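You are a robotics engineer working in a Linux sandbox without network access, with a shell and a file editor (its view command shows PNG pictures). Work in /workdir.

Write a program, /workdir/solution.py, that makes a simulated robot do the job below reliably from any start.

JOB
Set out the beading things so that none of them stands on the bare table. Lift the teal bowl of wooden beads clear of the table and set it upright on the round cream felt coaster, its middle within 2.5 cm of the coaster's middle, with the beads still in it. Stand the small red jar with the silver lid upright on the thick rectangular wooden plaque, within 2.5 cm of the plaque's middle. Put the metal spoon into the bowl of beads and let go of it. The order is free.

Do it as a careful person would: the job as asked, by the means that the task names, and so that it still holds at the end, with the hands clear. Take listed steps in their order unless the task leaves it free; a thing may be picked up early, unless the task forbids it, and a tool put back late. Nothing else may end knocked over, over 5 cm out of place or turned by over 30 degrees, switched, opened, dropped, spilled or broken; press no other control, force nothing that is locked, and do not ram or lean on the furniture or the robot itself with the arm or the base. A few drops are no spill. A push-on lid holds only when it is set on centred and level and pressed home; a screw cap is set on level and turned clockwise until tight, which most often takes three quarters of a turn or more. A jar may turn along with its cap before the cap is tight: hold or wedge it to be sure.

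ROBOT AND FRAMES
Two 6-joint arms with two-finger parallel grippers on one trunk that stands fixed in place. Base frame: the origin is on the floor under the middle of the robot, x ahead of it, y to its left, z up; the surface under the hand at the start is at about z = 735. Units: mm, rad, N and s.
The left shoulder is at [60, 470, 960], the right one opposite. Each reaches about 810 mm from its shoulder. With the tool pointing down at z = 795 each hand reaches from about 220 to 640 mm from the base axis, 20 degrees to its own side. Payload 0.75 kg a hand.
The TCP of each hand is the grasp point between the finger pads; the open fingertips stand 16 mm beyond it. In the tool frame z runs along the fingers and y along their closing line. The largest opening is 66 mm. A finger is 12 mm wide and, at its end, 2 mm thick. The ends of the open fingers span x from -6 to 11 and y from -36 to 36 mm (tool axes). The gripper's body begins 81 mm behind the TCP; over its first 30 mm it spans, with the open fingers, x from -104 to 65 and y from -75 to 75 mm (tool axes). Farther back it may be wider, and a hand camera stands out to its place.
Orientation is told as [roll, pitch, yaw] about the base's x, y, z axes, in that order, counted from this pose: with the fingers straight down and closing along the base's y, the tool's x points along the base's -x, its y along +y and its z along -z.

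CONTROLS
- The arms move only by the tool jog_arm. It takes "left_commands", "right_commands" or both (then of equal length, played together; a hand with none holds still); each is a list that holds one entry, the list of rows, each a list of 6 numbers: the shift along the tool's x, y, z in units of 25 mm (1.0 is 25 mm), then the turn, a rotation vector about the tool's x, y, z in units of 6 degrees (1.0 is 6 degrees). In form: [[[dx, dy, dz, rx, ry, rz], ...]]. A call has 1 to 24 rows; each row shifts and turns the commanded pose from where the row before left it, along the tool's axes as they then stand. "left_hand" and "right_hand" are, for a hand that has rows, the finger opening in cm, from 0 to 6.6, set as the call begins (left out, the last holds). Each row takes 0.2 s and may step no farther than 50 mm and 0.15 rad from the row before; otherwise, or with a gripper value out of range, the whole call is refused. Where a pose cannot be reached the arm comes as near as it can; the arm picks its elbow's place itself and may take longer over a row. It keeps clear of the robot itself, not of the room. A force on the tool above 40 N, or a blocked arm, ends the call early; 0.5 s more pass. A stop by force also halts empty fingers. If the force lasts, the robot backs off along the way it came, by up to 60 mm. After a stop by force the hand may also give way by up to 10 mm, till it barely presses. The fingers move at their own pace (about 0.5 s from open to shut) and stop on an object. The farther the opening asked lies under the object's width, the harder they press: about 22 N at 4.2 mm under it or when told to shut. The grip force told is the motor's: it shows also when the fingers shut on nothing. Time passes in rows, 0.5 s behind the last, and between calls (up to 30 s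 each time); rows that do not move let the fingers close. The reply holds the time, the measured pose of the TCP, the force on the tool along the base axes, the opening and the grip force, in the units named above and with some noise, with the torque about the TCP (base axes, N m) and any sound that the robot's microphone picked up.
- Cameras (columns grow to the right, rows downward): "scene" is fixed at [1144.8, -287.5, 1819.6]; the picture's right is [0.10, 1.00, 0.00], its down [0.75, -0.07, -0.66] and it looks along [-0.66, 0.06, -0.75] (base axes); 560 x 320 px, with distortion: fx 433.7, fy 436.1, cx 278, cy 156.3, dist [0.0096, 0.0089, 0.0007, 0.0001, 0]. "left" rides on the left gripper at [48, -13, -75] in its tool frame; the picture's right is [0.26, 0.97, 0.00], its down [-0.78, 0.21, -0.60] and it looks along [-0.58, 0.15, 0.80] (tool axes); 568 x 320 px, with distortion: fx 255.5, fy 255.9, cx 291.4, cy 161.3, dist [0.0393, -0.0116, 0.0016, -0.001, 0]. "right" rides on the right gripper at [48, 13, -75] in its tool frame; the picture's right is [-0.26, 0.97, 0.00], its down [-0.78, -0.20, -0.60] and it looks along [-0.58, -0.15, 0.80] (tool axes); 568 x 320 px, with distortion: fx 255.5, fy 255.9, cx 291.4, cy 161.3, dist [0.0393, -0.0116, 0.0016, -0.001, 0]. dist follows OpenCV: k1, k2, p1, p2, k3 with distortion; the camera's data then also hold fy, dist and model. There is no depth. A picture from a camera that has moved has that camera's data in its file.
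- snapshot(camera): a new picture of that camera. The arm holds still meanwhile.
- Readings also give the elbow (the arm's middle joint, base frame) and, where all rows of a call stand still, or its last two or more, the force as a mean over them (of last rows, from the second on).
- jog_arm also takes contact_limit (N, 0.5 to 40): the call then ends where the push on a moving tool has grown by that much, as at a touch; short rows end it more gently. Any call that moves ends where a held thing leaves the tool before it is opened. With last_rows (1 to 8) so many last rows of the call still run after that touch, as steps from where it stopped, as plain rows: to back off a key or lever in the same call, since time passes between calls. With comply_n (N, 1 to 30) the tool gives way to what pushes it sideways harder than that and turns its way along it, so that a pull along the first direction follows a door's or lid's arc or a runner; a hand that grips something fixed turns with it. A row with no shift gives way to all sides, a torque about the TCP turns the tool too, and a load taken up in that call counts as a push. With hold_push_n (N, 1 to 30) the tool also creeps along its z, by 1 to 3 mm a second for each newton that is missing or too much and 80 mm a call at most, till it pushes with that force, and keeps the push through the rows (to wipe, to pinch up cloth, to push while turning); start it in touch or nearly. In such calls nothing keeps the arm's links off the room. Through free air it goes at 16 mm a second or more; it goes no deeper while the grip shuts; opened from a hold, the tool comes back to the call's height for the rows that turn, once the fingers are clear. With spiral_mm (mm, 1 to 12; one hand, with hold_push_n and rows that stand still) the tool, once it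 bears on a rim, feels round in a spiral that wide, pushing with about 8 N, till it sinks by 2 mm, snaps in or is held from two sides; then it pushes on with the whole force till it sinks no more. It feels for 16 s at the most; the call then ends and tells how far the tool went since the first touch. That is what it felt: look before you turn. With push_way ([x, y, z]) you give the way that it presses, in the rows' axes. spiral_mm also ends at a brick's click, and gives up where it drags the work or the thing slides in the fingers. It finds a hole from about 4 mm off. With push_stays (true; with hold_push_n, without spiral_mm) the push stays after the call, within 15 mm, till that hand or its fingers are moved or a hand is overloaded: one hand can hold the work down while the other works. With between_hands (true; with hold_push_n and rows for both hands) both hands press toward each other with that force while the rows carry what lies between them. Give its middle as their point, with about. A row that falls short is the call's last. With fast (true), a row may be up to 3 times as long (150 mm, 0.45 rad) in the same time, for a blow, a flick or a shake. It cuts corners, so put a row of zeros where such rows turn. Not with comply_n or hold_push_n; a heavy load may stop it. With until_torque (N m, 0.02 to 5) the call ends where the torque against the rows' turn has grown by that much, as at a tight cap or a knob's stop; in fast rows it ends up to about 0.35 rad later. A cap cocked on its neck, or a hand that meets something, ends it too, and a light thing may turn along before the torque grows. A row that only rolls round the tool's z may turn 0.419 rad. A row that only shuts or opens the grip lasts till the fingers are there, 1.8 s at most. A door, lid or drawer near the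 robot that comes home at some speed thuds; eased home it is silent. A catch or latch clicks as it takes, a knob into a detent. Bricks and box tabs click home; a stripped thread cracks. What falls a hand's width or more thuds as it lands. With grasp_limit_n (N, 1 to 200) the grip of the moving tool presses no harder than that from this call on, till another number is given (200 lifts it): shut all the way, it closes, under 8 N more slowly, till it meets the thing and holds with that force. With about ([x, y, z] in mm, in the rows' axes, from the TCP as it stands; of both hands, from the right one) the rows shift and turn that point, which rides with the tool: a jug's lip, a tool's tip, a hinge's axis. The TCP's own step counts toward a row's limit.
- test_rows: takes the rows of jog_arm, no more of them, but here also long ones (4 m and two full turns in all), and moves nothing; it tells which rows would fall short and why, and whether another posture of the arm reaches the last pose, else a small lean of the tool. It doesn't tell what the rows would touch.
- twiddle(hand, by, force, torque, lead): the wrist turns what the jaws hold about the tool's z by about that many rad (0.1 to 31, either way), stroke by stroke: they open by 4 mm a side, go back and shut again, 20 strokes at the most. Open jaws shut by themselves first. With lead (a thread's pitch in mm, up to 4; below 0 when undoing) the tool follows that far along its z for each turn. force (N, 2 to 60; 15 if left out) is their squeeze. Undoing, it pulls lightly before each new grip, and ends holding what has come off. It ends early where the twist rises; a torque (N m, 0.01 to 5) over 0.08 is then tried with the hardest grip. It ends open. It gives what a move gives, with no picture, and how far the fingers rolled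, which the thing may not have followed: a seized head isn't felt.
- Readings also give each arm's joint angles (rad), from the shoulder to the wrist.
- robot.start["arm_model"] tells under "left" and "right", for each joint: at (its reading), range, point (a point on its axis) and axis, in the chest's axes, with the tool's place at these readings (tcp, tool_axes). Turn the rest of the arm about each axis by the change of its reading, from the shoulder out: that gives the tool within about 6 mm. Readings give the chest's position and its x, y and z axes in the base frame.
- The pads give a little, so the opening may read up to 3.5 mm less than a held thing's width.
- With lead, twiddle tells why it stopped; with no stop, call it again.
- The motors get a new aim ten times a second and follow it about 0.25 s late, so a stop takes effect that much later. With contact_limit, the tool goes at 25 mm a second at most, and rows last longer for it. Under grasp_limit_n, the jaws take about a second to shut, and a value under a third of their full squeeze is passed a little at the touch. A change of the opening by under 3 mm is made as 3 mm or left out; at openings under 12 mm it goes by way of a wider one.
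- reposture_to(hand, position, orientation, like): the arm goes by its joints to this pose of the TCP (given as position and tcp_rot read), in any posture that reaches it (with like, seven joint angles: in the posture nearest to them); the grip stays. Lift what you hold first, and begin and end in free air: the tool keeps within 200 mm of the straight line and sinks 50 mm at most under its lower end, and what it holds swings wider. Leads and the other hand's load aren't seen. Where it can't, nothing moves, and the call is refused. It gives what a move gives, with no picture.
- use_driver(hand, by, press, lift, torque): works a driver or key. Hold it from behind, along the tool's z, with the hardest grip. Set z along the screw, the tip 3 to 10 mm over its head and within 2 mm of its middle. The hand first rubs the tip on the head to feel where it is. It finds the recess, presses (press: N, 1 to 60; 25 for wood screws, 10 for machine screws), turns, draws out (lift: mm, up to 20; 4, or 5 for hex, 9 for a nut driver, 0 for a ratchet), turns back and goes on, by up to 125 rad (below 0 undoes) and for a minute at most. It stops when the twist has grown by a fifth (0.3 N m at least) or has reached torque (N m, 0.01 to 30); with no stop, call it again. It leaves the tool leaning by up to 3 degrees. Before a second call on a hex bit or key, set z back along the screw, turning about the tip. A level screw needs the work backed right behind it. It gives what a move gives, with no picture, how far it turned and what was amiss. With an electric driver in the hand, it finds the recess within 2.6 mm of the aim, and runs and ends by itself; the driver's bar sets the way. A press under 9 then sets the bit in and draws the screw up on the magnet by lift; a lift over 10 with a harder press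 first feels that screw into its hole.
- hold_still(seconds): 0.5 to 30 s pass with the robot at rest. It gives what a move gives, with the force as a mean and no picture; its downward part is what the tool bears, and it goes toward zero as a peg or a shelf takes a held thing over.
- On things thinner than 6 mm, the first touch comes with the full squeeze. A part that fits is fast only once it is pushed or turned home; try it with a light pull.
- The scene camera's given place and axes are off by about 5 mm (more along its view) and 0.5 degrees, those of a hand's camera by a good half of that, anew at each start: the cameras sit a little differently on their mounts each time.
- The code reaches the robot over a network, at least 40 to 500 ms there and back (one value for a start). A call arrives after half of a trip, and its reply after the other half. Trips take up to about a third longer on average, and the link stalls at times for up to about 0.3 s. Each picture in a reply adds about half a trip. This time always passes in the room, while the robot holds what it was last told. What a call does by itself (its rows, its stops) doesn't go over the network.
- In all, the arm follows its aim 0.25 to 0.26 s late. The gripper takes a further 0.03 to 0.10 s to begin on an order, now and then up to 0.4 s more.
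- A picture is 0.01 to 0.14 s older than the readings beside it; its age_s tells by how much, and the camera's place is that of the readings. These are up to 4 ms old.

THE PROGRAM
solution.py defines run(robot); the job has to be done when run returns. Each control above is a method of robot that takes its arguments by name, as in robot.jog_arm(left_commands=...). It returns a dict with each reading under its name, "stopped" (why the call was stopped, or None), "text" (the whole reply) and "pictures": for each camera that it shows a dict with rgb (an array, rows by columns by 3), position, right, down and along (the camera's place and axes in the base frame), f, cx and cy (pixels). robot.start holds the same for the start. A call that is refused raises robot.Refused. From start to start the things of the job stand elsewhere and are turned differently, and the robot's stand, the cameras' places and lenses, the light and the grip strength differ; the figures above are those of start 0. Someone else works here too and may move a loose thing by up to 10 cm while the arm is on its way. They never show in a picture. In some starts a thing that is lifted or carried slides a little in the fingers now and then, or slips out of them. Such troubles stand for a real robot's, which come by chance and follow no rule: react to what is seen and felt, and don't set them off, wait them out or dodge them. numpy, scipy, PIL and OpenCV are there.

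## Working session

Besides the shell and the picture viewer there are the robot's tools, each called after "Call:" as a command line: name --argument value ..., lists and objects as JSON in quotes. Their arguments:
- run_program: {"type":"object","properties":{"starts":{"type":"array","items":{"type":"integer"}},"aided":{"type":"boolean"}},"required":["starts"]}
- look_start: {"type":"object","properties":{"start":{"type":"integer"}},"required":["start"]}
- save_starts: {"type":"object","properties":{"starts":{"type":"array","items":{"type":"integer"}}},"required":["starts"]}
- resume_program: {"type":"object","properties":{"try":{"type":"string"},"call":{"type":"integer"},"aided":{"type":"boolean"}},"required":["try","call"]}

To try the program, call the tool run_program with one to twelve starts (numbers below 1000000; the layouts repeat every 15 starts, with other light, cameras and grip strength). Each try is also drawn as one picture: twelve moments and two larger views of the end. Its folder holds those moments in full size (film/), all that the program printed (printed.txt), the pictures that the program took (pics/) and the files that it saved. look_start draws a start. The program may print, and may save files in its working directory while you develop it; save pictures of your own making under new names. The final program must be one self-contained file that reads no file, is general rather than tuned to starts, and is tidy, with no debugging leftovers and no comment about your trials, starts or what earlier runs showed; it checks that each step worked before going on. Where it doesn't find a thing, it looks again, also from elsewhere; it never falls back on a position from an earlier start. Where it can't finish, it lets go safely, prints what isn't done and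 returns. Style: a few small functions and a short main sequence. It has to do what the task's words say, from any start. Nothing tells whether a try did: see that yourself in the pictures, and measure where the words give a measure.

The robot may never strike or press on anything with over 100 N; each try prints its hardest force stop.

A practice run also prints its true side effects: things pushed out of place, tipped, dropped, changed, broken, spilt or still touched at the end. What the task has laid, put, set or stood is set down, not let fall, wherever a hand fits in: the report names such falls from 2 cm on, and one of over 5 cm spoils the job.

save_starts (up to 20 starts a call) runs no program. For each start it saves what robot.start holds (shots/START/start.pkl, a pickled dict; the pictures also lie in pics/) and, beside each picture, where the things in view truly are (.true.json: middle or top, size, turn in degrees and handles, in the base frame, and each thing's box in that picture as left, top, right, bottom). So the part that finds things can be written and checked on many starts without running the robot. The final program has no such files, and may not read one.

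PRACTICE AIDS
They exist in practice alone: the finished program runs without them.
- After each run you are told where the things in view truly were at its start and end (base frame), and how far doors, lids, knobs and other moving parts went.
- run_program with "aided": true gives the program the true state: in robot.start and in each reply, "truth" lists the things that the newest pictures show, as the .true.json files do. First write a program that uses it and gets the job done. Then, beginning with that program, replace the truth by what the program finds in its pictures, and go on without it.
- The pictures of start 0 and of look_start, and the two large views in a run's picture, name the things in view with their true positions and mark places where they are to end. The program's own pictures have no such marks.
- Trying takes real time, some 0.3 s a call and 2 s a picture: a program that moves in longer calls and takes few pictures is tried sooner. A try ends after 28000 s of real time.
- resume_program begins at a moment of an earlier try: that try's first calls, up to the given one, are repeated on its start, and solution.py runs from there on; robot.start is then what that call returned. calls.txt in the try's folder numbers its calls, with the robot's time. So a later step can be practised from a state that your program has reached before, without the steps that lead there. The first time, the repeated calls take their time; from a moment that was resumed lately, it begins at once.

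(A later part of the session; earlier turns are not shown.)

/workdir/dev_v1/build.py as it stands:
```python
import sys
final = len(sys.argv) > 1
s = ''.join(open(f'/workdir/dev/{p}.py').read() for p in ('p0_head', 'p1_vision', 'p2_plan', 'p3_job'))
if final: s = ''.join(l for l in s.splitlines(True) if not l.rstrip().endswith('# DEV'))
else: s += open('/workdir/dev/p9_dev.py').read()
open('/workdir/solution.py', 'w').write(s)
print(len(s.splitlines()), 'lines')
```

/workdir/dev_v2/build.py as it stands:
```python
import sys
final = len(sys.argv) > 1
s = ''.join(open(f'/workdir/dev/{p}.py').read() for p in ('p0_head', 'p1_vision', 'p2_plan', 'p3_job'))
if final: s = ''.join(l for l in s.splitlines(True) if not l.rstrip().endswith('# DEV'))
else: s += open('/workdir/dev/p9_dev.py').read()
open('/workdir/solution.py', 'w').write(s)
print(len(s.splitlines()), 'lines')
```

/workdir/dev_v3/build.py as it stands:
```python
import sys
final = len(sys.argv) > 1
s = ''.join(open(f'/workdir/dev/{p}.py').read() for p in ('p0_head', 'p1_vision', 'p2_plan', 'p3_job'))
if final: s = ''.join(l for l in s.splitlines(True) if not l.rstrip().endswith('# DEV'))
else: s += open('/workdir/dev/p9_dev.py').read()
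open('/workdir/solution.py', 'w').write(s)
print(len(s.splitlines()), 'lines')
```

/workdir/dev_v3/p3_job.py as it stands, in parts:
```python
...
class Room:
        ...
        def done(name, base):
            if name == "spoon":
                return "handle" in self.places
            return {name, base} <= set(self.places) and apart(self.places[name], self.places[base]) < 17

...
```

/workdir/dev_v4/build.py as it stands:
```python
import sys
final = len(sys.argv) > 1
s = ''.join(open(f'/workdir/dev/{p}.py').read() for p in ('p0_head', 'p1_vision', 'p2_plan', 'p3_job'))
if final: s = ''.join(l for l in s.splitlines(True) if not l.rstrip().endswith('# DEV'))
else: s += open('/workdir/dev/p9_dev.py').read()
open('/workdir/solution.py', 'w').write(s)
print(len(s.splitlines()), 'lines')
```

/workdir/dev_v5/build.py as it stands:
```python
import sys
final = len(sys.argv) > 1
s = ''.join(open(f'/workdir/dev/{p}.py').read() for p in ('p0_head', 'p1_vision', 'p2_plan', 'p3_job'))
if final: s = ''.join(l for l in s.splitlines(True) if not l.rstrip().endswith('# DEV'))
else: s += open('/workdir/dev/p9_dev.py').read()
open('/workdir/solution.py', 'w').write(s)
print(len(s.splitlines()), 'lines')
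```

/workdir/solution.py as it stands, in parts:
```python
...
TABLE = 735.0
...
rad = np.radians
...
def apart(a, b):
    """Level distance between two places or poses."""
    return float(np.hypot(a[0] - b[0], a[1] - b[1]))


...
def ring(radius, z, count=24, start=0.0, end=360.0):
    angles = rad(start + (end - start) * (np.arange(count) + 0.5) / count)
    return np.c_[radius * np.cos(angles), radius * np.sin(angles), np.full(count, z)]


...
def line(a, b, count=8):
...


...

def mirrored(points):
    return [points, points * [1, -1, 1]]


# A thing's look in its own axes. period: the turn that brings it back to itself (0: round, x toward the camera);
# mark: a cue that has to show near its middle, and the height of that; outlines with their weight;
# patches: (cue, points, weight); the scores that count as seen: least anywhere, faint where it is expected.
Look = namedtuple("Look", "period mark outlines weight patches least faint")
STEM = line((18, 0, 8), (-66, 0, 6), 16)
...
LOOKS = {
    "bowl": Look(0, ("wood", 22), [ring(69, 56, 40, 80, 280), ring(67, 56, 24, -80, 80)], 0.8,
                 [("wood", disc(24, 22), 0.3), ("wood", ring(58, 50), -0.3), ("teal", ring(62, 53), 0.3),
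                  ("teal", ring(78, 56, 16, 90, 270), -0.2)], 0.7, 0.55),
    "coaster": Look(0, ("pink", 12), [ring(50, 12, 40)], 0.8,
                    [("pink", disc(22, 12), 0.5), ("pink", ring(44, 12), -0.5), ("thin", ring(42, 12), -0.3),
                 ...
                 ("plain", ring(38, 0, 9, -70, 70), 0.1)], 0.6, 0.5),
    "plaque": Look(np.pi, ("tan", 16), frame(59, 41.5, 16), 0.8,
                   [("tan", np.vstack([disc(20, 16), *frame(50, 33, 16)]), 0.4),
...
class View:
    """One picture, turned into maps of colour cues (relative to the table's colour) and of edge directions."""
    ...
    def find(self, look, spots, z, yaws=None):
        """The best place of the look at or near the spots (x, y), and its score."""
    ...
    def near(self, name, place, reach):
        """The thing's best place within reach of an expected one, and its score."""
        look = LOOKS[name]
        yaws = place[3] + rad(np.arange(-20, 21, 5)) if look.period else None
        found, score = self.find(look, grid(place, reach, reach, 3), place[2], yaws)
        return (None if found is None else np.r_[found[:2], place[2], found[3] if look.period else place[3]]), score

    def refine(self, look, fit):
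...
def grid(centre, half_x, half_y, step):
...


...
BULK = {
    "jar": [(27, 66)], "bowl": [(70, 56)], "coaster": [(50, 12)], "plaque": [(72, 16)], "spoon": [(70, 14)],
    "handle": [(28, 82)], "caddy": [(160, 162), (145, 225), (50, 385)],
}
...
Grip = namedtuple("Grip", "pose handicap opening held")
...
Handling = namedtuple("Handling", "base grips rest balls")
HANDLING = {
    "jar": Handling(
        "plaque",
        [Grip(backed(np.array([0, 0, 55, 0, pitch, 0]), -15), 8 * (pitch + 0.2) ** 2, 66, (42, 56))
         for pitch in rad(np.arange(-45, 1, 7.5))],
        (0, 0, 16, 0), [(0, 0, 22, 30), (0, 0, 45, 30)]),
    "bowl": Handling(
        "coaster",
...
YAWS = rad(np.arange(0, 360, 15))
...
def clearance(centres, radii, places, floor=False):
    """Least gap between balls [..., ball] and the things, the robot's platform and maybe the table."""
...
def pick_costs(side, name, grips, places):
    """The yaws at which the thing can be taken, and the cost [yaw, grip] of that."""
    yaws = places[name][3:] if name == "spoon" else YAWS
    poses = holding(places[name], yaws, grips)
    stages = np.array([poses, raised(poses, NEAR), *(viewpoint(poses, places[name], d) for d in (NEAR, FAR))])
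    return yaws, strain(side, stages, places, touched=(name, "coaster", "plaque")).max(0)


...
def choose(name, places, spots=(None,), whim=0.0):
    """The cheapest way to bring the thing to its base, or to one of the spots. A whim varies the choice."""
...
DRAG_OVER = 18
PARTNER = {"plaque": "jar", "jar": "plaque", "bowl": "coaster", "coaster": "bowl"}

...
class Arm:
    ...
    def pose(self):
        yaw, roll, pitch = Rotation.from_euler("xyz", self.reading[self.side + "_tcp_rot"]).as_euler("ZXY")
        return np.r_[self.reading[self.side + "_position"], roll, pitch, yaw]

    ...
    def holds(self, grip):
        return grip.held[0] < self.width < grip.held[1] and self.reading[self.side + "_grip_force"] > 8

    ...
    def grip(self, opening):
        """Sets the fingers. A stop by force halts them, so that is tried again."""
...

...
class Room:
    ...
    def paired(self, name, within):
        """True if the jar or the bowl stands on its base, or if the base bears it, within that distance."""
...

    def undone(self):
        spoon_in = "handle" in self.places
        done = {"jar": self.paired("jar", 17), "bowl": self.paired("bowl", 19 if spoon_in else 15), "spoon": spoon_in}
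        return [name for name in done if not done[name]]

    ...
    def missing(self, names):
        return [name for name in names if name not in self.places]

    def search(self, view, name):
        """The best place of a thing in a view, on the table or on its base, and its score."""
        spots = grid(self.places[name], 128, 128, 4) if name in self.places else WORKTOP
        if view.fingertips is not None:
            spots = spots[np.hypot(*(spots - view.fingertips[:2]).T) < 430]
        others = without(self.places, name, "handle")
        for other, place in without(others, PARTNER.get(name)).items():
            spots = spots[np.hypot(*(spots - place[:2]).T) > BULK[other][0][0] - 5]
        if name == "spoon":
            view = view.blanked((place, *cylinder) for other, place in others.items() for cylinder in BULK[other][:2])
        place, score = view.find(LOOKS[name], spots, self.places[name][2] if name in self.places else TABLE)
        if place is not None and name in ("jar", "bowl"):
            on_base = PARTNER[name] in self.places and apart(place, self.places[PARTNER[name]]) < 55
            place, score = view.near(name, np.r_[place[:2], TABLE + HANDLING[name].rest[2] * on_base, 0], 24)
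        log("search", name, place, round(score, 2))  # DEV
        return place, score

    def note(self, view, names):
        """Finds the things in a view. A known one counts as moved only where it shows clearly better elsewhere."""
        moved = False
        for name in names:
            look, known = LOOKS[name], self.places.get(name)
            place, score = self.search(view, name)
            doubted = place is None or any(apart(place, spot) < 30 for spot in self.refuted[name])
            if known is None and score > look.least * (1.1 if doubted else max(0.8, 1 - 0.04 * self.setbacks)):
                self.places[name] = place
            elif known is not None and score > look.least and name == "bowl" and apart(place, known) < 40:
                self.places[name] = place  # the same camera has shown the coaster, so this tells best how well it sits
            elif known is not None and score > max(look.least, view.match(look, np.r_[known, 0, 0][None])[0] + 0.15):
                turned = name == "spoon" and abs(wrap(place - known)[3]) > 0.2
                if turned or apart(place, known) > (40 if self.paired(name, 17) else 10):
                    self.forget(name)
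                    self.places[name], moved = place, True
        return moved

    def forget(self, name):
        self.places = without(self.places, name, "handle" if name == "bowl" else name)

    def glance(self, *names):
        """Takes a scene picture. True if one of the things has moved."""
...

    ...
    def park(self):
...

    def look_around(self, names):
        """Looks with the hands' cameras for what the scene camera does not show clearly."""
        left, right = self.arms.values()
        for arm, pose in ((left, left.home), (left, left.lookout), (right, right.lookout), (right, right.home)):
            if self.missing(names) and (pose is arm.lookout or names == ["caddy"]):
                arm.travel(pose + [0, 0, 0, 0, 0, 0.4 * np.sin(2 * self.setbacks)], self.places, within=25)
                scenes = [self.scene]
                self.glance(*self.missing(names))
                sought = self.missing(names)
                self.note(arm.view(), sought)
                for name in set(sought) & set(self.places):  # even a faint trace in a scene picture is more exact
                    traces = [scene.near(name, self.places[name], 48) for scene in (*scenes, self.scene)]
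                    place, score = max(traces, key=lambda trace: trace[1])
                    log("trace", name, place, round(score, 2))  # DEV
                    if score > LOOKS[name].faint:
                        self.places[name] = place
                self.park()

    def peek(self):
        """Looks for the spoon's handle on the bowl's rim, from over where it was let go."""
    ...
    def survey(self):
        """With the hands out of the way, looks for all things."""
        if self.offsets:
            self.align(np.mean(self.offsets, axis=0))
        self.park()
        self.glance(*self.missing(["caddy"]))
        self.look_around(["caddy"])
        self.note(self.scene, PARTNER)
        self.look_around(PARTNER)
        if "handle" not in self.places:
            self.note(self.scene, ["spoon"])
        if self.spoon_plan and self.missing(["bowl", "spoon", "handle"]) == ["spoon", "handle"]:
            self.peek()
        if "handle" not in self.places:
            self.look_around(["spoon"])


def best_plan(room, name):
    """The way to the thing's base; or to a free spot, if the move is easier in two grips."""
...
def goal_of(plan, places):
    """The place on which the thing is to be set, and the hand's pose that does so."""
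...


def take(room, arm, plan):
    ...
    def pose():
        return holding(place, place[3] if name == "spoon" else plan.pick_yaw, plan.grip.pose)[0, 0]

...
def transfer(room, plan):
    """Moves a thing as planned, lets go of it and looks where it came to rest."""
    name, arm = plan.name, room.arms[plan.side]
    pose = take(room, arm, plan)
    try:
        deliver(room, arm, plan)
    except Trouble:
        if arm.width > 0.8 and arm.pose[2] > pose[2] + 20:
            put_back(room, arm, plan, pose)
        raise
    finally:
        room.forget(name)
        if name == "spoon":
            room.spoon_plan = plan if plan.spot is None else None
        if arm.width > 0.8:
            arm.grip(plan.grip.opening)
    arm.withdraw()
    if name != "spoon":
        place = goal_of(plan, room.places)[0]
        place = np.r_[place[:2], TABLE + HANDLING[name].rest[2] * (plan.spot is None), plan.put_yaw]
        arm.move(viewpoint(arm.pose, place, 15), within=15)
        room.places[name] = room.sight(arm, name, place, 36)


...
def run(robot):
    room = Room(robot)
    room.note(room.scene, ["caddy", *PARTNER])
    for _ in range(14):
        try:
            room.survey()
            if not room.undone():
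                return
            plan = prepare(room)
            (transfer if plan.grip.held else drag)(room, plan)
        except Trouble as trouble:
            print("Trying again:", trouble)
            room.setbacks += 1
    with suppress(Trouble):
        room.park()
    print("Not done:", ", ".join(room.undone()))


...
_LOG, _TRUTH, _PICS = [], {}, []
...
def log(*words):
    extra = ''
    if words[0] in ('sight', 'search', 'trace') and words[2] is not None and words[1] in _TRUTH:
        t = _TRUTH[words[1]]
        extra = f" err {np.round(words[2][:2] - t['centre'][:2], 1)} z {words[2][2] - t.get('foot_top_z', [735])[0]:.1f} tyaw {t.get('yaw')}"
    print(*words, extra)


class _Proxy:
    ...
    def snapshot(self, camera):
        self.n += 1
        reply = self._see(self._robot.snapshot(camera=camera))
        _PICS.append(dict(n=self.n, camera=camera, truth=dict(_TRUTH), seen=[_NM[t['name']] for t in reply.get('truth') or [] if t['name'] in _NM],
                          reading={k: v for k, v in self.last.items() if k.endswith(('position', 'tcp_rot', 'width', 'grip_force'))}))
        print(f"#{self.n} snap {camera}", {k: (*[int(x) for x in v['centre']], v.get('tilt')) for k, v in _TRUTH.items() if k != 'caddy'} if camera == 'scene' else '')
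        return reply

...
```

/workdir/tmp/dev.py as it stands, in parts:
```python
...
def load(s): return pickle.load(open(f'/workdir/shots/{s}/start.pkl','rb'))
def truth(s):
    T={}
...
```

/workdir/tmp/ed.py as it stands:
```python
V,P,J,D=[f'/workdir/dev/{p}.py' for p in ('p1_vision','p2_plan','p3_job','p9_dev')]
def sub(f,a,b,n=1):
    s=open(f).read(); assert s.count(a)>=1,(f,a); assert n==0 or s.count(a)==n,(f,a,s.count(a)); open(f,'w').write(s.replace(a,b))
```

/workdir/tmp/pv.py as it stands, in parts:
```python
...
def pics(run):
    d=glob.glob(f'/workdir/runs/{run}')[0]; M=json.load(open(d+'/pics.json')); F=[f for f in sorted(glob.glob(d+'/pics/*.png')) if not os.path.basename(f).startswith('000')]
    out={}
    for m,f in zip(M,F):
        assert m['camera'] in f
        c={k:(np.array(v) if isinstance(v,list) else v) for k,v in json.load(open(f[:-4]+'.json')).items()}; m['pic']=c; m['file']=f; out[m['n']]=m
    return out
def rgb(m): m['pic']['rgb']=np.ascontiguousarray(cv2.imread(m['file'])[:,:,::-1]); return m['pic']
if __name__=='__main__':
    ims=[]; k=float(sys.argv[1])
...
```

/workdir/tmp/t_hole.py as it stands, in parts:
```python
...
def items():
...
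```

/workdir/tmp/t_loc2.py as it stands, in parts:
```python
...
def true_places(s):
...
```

View /workdir/tmp/m.png

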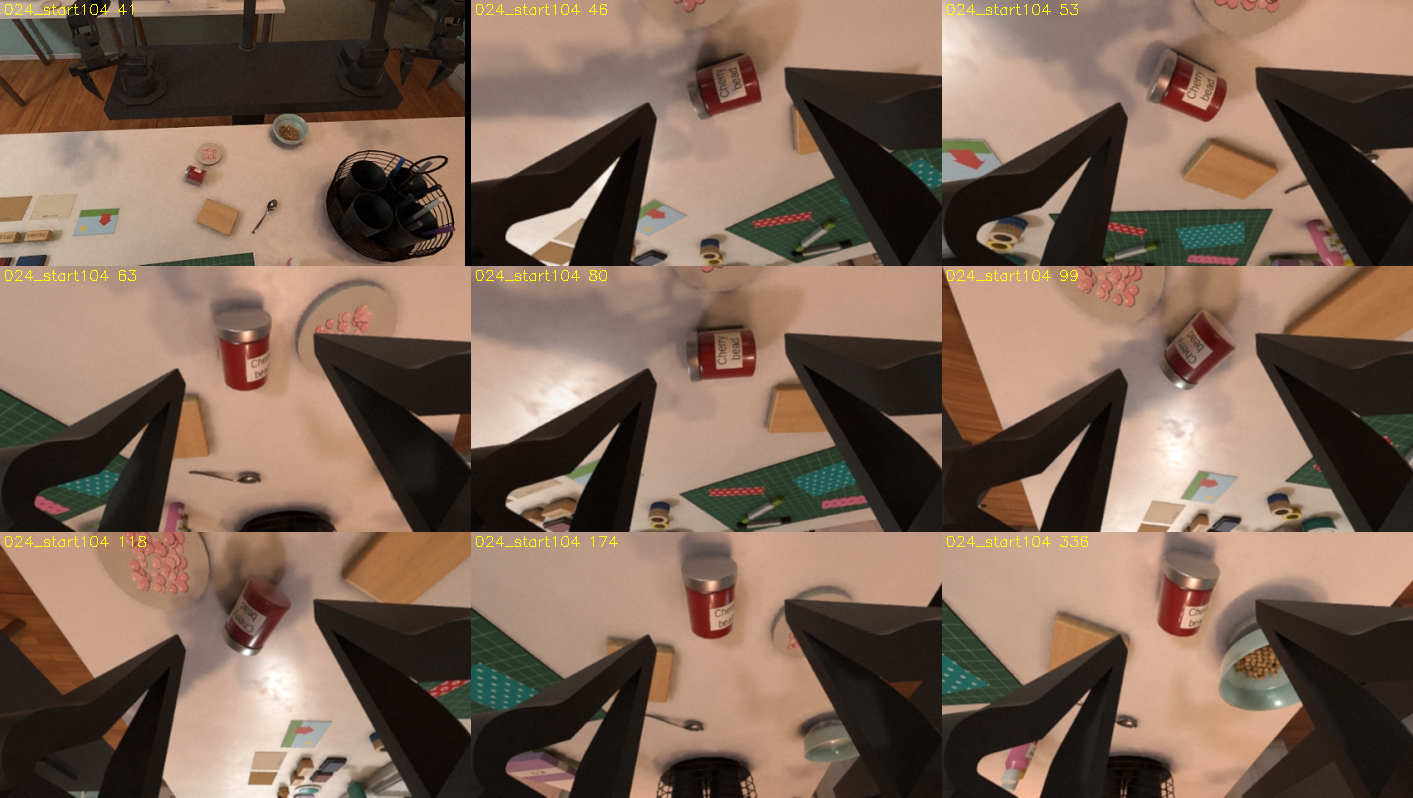

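```bash
cd /workdir/tmp; python - <<'E'
from ed import *
sub(V,'''def mirrored(points):
    return [points, points * [1, -1, 1]]
''','''def mirrored(points):
    return [points, points * [1, -1, 1]]


def lying(points):
    """Points of the jar as they lie when it has fallen, with its foot toward x."""
    return points[:, ::-1] * [-1, 1, 1] + [33, 0, 25]
''')
sub(V,'''    "plaque": Look(''','''    "fallen jar": Look(2 * np.pi, ("red", 35), [*(lying(ring(r, z, 10, -70, 70)) for r, z in ((26, 66), (26, 55), (24.5, 0))),
                                                *mirrored(lying(line((0, 25, 4), (0, 25, 62), 12)))], 0.9,
                       [("red", lying(np.vstack([ring(24, z, 7, -65, 65) for z in (5, 12, 25, 42, 49)])), 0.5),
                        ("red", lying(ring(26, 62, 7, -65, 65)), -0.3), ("red", ring(50, 20), -0.5)], 0.6, 0.5),
    "plaque": Look(''')
E
cd ..; python dev/build.py; cd tmp; cat > t_fall.py <<'E'
import sys,glob,os; sys.path.insert(0,'/workdir')
from pv import *
import solution as S
from solution import np,rad,View,Rotation,LOOKS
def view(m):
    s=m['camera']; r=m['reading']
    if s=='scene': return View(rgb(m))
    if s+'_position' not in r: return None
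    R=Rotation.from_euler('xyz',r[s+'_tcp_rot']).as_matrix()*[-1,1,-1]
    return View(rgb(m),np.array(r[s+'_position'])+16*R[:,2])
if __name__=='__main__':
  for pat in sys.argv[1:]:
   for d in sorted(glob.glob('/workdir/runs/'+pat)):
    P=pics(os.path.basename(d)); done=set()
    for n,m in P.items():
        T=m['truth']; r=m['reading']
        if 'jar' not in m['seen'] or any(r.get(s+'_grip_force',0)>8 for s in ('left','right')): continue
        t=T['jar']; c=np.array(t['centre']); s=m['camera']; fallen=t.get('tilt',0)>60
        if s!='scene' and (s+'_position' not in r or S.apart(r[s+'_position'],c)>(400 if fallen else 110)): continue
        if not fallen and c[2]>775: continue
        key=(s=='scene',*c) if s=='scene' else n
        if key in done: continue
        done.add(key); v=view(m); z=735 if t['foot_top_z'][0]<745 else 751
        a,sa=v.find(LOOKS['jar'],S.grid(c,48,48,3),z); b,sb=v.find(LOOKS['fallen jar'],S.grid(c,48,48,3),z)
        print('FALL' if fallen else 'up  ',d[14:],n,s,f'up {sa:.2f} fallen {sb:.2f}',*((np.round(b[:2]-c[:2]),round(np.degrees(b[3])%360),t['yaw'],f'dist {S.apart(r.get(s+"_position",c),c):.0f}') if fallen and b is not None else ()),flush=True)
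E
python t_fall.py '024_start104' '024_start10[0-3]' '024_start10[5-7]'
```

```text
962 lines
up   024_start104 5 scene up 0.87 fallen 0.51
up   024_start104 9 right up 0.87 fallen 0.35
up   024_start104 12 right up 1.02 fallen 0.37
FALL 024_start104 41 scene up 0.67 fallen 0.81 [5. 2.] 69 157.0 dist 0
FALL 024_start104 43 right up 0.00 fallen 0.00
FALL 024_start104 46 right up 0.42 fallen 0.99 [1. 3.] 63 157.0 dist 56
FALL 024_start104 51 right up 0.00 fallen 0.00
FALL 024_start104 53 right up 0.41 fallen 0.91 [1. 2.] 62 157.0 dist 47
FALL 024_start104 61 right up 0.00 fallen 0.00
FALL 024_start104 63 right up 0.40 fallen 0.85 [2. 4.] 64 157.0 dist 46
FALL 024_start104 74 right up 0.51 fallen 0.90 [ 3. -8.] 63 157.0 dist 130
FALL 024_start104 77 right up 0.00 fallen 0.00
FALL 024_start104 80 right up 0.42 fallen 0.92 [-0.  4.] 63 157.0 dist 57
FALL 024_start104 91 right up 0.49 fallen 0.90 [ 1. -4.] 64 157.0 dist 131
FALL 024_start104 95 right up 0.00 fallen 0.00
FALL 024_start104 99 right up 0.44 fallen 1.01 [2. 2.] 64 157.0 dist 56
FALL 024_start104 110 right up 0.48 fallen 0.90 [ 2. -6.] 64 157.0 dist 130
FALL 024_start104 114 right up 0.00 fallen 0.00
FALL 024_start104 118 right up 0.39 fallen 0.96 [2. 3.] 63 157.0 dist 71
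FALL 024_start104 123 right up 0.00 fallen 0.00
FALL 024_start104 127 right up 0.55 fallen 0.88 [2. 1.] 62 157.0 dist 46
FALL 024_start104 130 right up 0.66 fallen 0.89 [-0.  1.] 62 157.0 dist 37
FALL 024_start104 169 scene up 0.62 fallen 0.83 [5. 1.] 83 171.0 dist 0
FALL 024_start104 171 right up 0.00 fallen 0.00
FALL 024_start104 174 right up 0.39 fallen 0.80 [-1.  3.] 78 171.0 dist 50
FALL 024_start104 184 right up 0.56 fallen 0.97 [ 1. -7.] 78 171.0 dist 164
FALL 024_start104 189 right up 0.50 fallen 0.69 [-12.  -3.] 80 171.0 dist 134
FALL 024_start104 245 right up 0.51 fallen 0.95 [ 4. -7.] 77 171.0 dist 165
FALL 024_start104 249 right up 0.35 fallen 0.42 [-8.  1.] 60 171.0 dist 178
FALL 024_start104 252 right up 0.00 fallen 0.00
FALL 024_start104 255 right up 0.00 fallen 0.00
FALL 024_start104 327 right up 0.41 fallen 0.54 [ -3. -20.] 155 171.0 dist 190
FALL 024_start104 333 right up 0.00 fallen 0.00
FALL 024_start104 336 right up 0.49 fallen 0.82 [-2.  3.] 78 171.0 dist 48
FALL 024_start104 341 right up 0.28 fallen 0.37 [-1.  9.] 77 171.0 dist 144
FALL 024_start104 345 right up 0.50 fallen 0.82 [-1.  3.] 78 171.0 dist 48
FALL 024_start104 348 right up 0.48 fallen 0.82 [1. 1.] 79 171.0 dist 42
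FALL 024_start104 357 right up 0.00 fallen 0.00
FALL 024_start104 361 right up 0.59 fallen 0.79 [ 7. -1.] 79 171.0 dist 44
FALL 024_start104 364 right up 0.58 fallen 0.79 [-0.  1.] 78 171.0 dist 29
up   024_start100 4 scene up 1.08 fallen 0.55
up   024_start100 14 right up 0.96 fallen 0.33
up   024_start100 17 right up 1.02 fallen 0.33
up   024_start101 5 scene up 0.68 fallen 0.45
up   024_start101 9 right up 0.96 fallen 0.42
up   024_start101 12 right up 0.28 fallen 0.30
up   024_start101 18 scene up 0.78 fallen 0.54
up   024_start101 24 right up 0.92 fallen 0.34
up   024_start101 27 right up 0.99 fallen 0.31
up   024_start102 4 scene up 0.93 fallen 0.59
up   024_start102 9 right up 0.89 fallen 0.27
up   024_start102 12 right up 0.99 fallen 0.31
up   024_start103 4 scene up 0.95 fallen 0.60
up   024_start103 9 right up 0.96 fallen 0.36
up   024_start103 12 right up 0.97 fallen 0.33
up   024_start105 4 scene up 0.78 fallen 0.43
up   024_start105 9 right up 0.93 fallen 0.34
up   024_start105 12 right up 1.20 fallen 0.47
up   024_start106 4 scene up 0.83 fallen 0.37
up   024_start106 10 right up 0.81 fallen 0.35
up   024_start106 13 right up 0.95 fallen 0.38
up   024_start107 5 scene up 1.05 fallen 0.65
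up   024_start107 10 right up 0.78 fallen 0.31
up   024_start107 13 right up 0.81 fallen 0.26
```

```bash
cd /workdir/tmp; python - <<'E'
from ed import *
sub(V,'''        return (None if found is None else np.r_[found[:2], place[2], found[3] if look.period else place[3]]), score
''','''        if found is None or name == "jar" and self.find(LOOKS["fallen jar"], grid(found, 24, 24, 4), place[2])[1] > score:
            return None, 0.0
        return np.r_[found[:2], place[2], found[3] if look.period else place[3]], score
''')
sub(P,'''    "handle": [(28, 82)], "caddy"''','''    "fallen jar": [(42, 52)], "handle": [(28, 82)], "caddy"''')
sub(P,'''    "bowl": Handling(''','''    "fallen jar": Handling(
        "plaque",
        [Grip(np.array([-4, 0, 25, 0, rad(pitch), np.pi * (pitch > 0)]), 0, 66, (42, 56))
         for pitch in (-60, -52, -45, 22, 30, 37, 45)],
        (-25, 0, 49, rad(90)), [(-11, 0, 25, 30), (11, 0, 25, 30)]),
    "bowl": Handling(''')
sub(P,'''places[name][3:] if name == "spoon" else YAWS''','''places[name][3:] if LOOKS[name].period else YAWS''')
sub(J,'''place[3] if name == "spoon" else plan.pick_yaw''','''place[3] if LOOKS[name].period else plan.pick_yaw''')
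sub(J,'''PARTNER = {"plaque": "jar", "jar": "plaque", "bowl": "coaster", "coaster": "bowl"}''','''PAIRS = ["plaque", "jar", "bowl", "coaster"]
PARTNER = {"plaque": "jar", "jar": "plaque", "fallen jar": "plaque", "bowl": "coaster", "coaster": "bowl"}''')
sub(J,'''        done = {"jar": self.paired("jar", 17), "bowl": self.paired("bowl", 19 if spoon_in else 15), "spoon": spoon_in}
''','''        done = {"fallen jar" if "fallen jar" in self.places else "jar": self.paired("jar", 17),
                "bowl": self.paired("bowl", 19 if spoon_in else 15), "spoon": spoon_in}
''')
sub(J,'''        return [name for name in names if name not in self.places]''','''        return [name for name in names if not {name, "fallen " + name} & set(self.places)]''')
sub(J,'''        if place is not None and name in ("jar", "bowl"):
            on_base = PARTNER[name] in self.places and apart(place, self.places[PARTNER[name]]) < 55
            place, score = view.near(name, np.r_[place[:2], TABLE + HANDLING[name].rest[2] * on_base, 0], 24)
''','''        if place is not None and name in HANDLING and name in PARTNER:
            base = PARTNER[name]
            place[2] = TABLE + BULK[base][0][1] * (base in self.places and apart(place, self.places[base]) < 55)
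            place, score = view.near(name, place, 24)
''')
sub(J,'''                    self.places[name], moved = place, True
''','''                    self.places[name], moved = place, True
            if name == "jar" and self.missing([name]) and self.setbacks:
                self.note(view, ["fallen jar"])
''')
sub(J,'''        self.park()
        self.glance(*self.missing(["caddy"]))''','''        self.park()
        self.forget("fallen jar")
        self.glance(*self.missing(["caddy"]))''')
sub(J,"self.note(self.scene, PARTNER)","self.note(self.scene, PAIRS)")
sub(J,"self.look_around(PARTNER)","self.look_around(PAIRS)")
sub(J,'["caddy", *PARTNER]','["caddy", *PAIRS]')
sub(J,'''        place = goal_of(plan, room.places)[0]
        place = np.r_[place[:2], TABLE + HANDLING[name].rest[2] * (plan.spot is None), plan.put_yaw]
''','''        place = np.r_[goal_of(plan, room.places)[0][:3], plan.put_yaw]
        if plan.spot is None:
            name, place[2] = PARTNER[PARTNER[name]], TABLE + BULK[PARTNER[name]][0][1]
''')
sub(D,'''    extra = \'\'
''','''    extra = \'\'
    words = [w.replace('fallen jar', 'Fjar') if isinstance(w, str) else w for w in words]
    _TRUTH.update({'Fjar': _TRUTH['jar']} if 'jar' in _TRUTH else {})
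''')
sub(D,"if k != 'caddy'","if k not in ('caddy', 'Fjar')")
E
cd ..; python dev/build.py; cd tmp; cat > t_fmc.py <<'E'
from t_loc2 import true_places
import sys
exec(''.join(open(f'/workdir/dev/{p}.py').read() for p in ('p0_head','p1_vision','p2_plan','p3_job')))
from multiprocessing import Pool
def log(*a): pass
class R: setbacks=0; offset=0
def one(s):
    rng=np.random.default_rng(s); out=[]; P=true_places(s); j=P.pop('jar')
    while len(out)<8:
        q=j+(P['plaque']-j)*rng.uniform(); q=np.r_[q[:2]+rng.normal(size=2)*30,735,rng.uniform(0,6.283)]
        if clearance(q[None,:3]+[0,0,5],35,P)<0: continue
        r=R(); r.places={**P,'fallen jar':q}; d=choose('fallen jar',r.places); p=best_plan(r,'fallen jar')
        out.append(f"{d.cost:.0f}"+(f"/{p.cost:.0f}*" if p.spot is not None else f"{p.side[0]}{np.degrees(p.grip.pose[4]):+.0f}"))
    return s,out
if __name__=='__main__':
    for r in Pool(2).map(one,range(15)): print(r[0],*r[1])
E
python t_fmc.py
cat > t_ff.py <<'E'
import sys; sys.path.insert(0,'/workdir')
from dev import load,truth
import solution as S
from solution import np
from multiprocessing import Pool
def one(s):
    v=S.View(load(s)['pictures']['scene']); j=np.array(truth(s)['bead jar']['centre']); W=S.WORKTOP
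    a,sa=v.find(S.LOOKS['fallen jar'],W[np.hypot(*(W-j[:2]).T)>70],735); b,sb=v.near('jar',np.r_[j[:2],735,0],36)
    return s,round(sa,2),round(sb,2),None if a is None else a[:2].round().tolist()
if __name__=='__main__':
    R=Pool(2).map(one,range(75)); print(sorted(R,key=lambda r:-r[1])[:6]); print(sorted(R,key=lambda r:r[2])[:12])
E
python t_ff.py
```

```text
978 lines
0 3r+37 3r+37 3r+37 6r+30 4r-45 3r+37 5r-45 8r+30
1 3r+30 3r+30 3r+30 2r+37 3r+30 3r+37 3r-45 2r+37
2 7r+22 5r+30 4r+37 4r+30 3r+37 1220r+22 6r+22 5r+30
3 9r+45 12r-45 2242/3* 5r+45 5r+45 7r+45 8588/4739* 6084/1726*
4 3r+37 8r+30 2r+37 2r-45 15/3* 3r+37 2r+37 3r-45
5 2340r+22 3r+30 9r+22 2r+37 4097r-52 4173r-60 7r+22 3r+30
6 6490/4470* 4r-45 6435/4239* 4r-45 4r-45 1659/6* 3r-45 4122/1976*
7 3r+37 5r+37 1405r+22 5r-52 8r+30 7r+30 3r+37 1405r+22
8 2r-45 2r-45 3r+37 7r+22 2r+37 2r+37 2877r+30 2r+37
9 10r+30 9r+30 1323r+30 2r-45 2r+37 8r+30 8r+30 2r+37
10 2r-45 4r-52 13/3* 1410/3* 2r-45 1413/7* 4r-45 3r-45
11 1062r+30 5r+30 2r+37 4r+30 3r+37 2r+37 4r+37 2r-45
12 7r+30 3r+37 2r-45 4r+30 10r+22 2r+37 3r+37 3r+37
13 1671/10* 11r+30 6r-52 7r-52 5970/3971* 4r-52 6r-45 3789/1946*
14 1287/6* 2r+37 4r+37 2r-45 3r-45 3r+37 4r+37 3r+37
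[(73, 0.92, 0.95, [697.0, -576.0]), (7, 0.62, 0.99, [291.0, 22.0]), (39, 0.58, 0.98, [500.0, 358.0]), (3, 0.56, 1.06, [242.0, 200.0]), (24, 0.56, 1.02, [244.0, 348.0]), (25, 0.56, 1.01, [742.0, -517.0])]
[(60, 0.4, 0.55, [451.0, -333.0]), (28, 0.36, 0.62, [283.0, -35.0]), (58, 0.38, 0.63, [347.0, 289.0]), (70, 0.42, 0.64, [446.0, 542.0]), (11, 0.42, 0.65, [235.0, 152.0]), (30, 0.46, 0.65, [451.0, -299.0]), (40, 0.39, 0.66, [745.0, 47.0]), (56, 0.41, 0.66, [312.0, -115.0]), (55, 0.45, 0.68, [435.0, 536.0]), (44, 0.43, 0.7, [336.0, -184.0]), (36, 0.34, 0.71, [245.0, -258.0]), (43, 0.41, 0.72, [214.0, 444.0])]
```

```bash
cd /workdir/tmp; python - <<'E'
from ed import *
sub(P,'''        [Grip(np.array([-4, 0, 25, 0, rad(pitch), np.pi * (pitch > 0)]), 0, 66, (42, 56))
         for pitch in (-60, -52, -45, 22, 30, 37, 45)],''','''        [Grip(np.array([-4, 0, 25, 0, pitch, yaw]), 0, 66, (42, 56))
         for pitch in rad(np.arange(-60, 46, 7.5)) for yaw in (0, np.pi)],''')
E
cd ..; python dev/build.py; cd tmp; python t_fmc.py
```

```text
978 lines
0 3r+38 3r+38 3r-45 1260r+30 3r+30 3r+38 5r+30 1086/3*
1 2r+38 3r+30 2r-45 2r+38 3r-38 3r-38 3r-45 2r+38
2 1085r+15 1085r+15 4r+38 4r-38 4r+38 2066/2* 1086r+15 1086r+15
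3 1047r+38 3143/2* 1138r+45 5r+45 4r+45 8r+45 4821/4* 3395r-30
4 3r+38 2066/2* 3r+38 3r-45 2065/2* 3r+38 3r+38 3r-45
5 2005/5* 2001r+7 1072/3* 2r+38 3004/4* 3001/3* 7r-38 3r+38
6 4536/9* 3r-45 4331/3* 4r-45 4r-45 17/3* 4r-45 2045/3*
7 3r+38 5r+38 1338/2* 1143r-38 2071r-22 10r+22 3r+38 1117/2*
8 2r-45 2r+38 3r+38 3r+30 2r+38 2r+38 1209/2* 2r-45
9 2439/2* 1870r+22 1616r+30 2r+38 4r+45 8r+22 6r+30 3r-45
10 3r-45 3r-45 2068/2* 1028/2* 3r-45 11r+22 6r+38 3r-45
11 8r+22 1091r+15 2r+38 1091r+15 3r+38 2r+38 3r+30 3r+30
12 2071/3* 3r+38 2r-45 5r+22 2068/3* 2r+38 5r+38 3r+38
13 1663r+30 10r+30 6r-45 6r+38 5967/3* 4r+45 4r-45 3758r-15
14 1609/2* 3r-45 4r+38 2r+38 3r+38 3r+38 3r+38 3r-45
```

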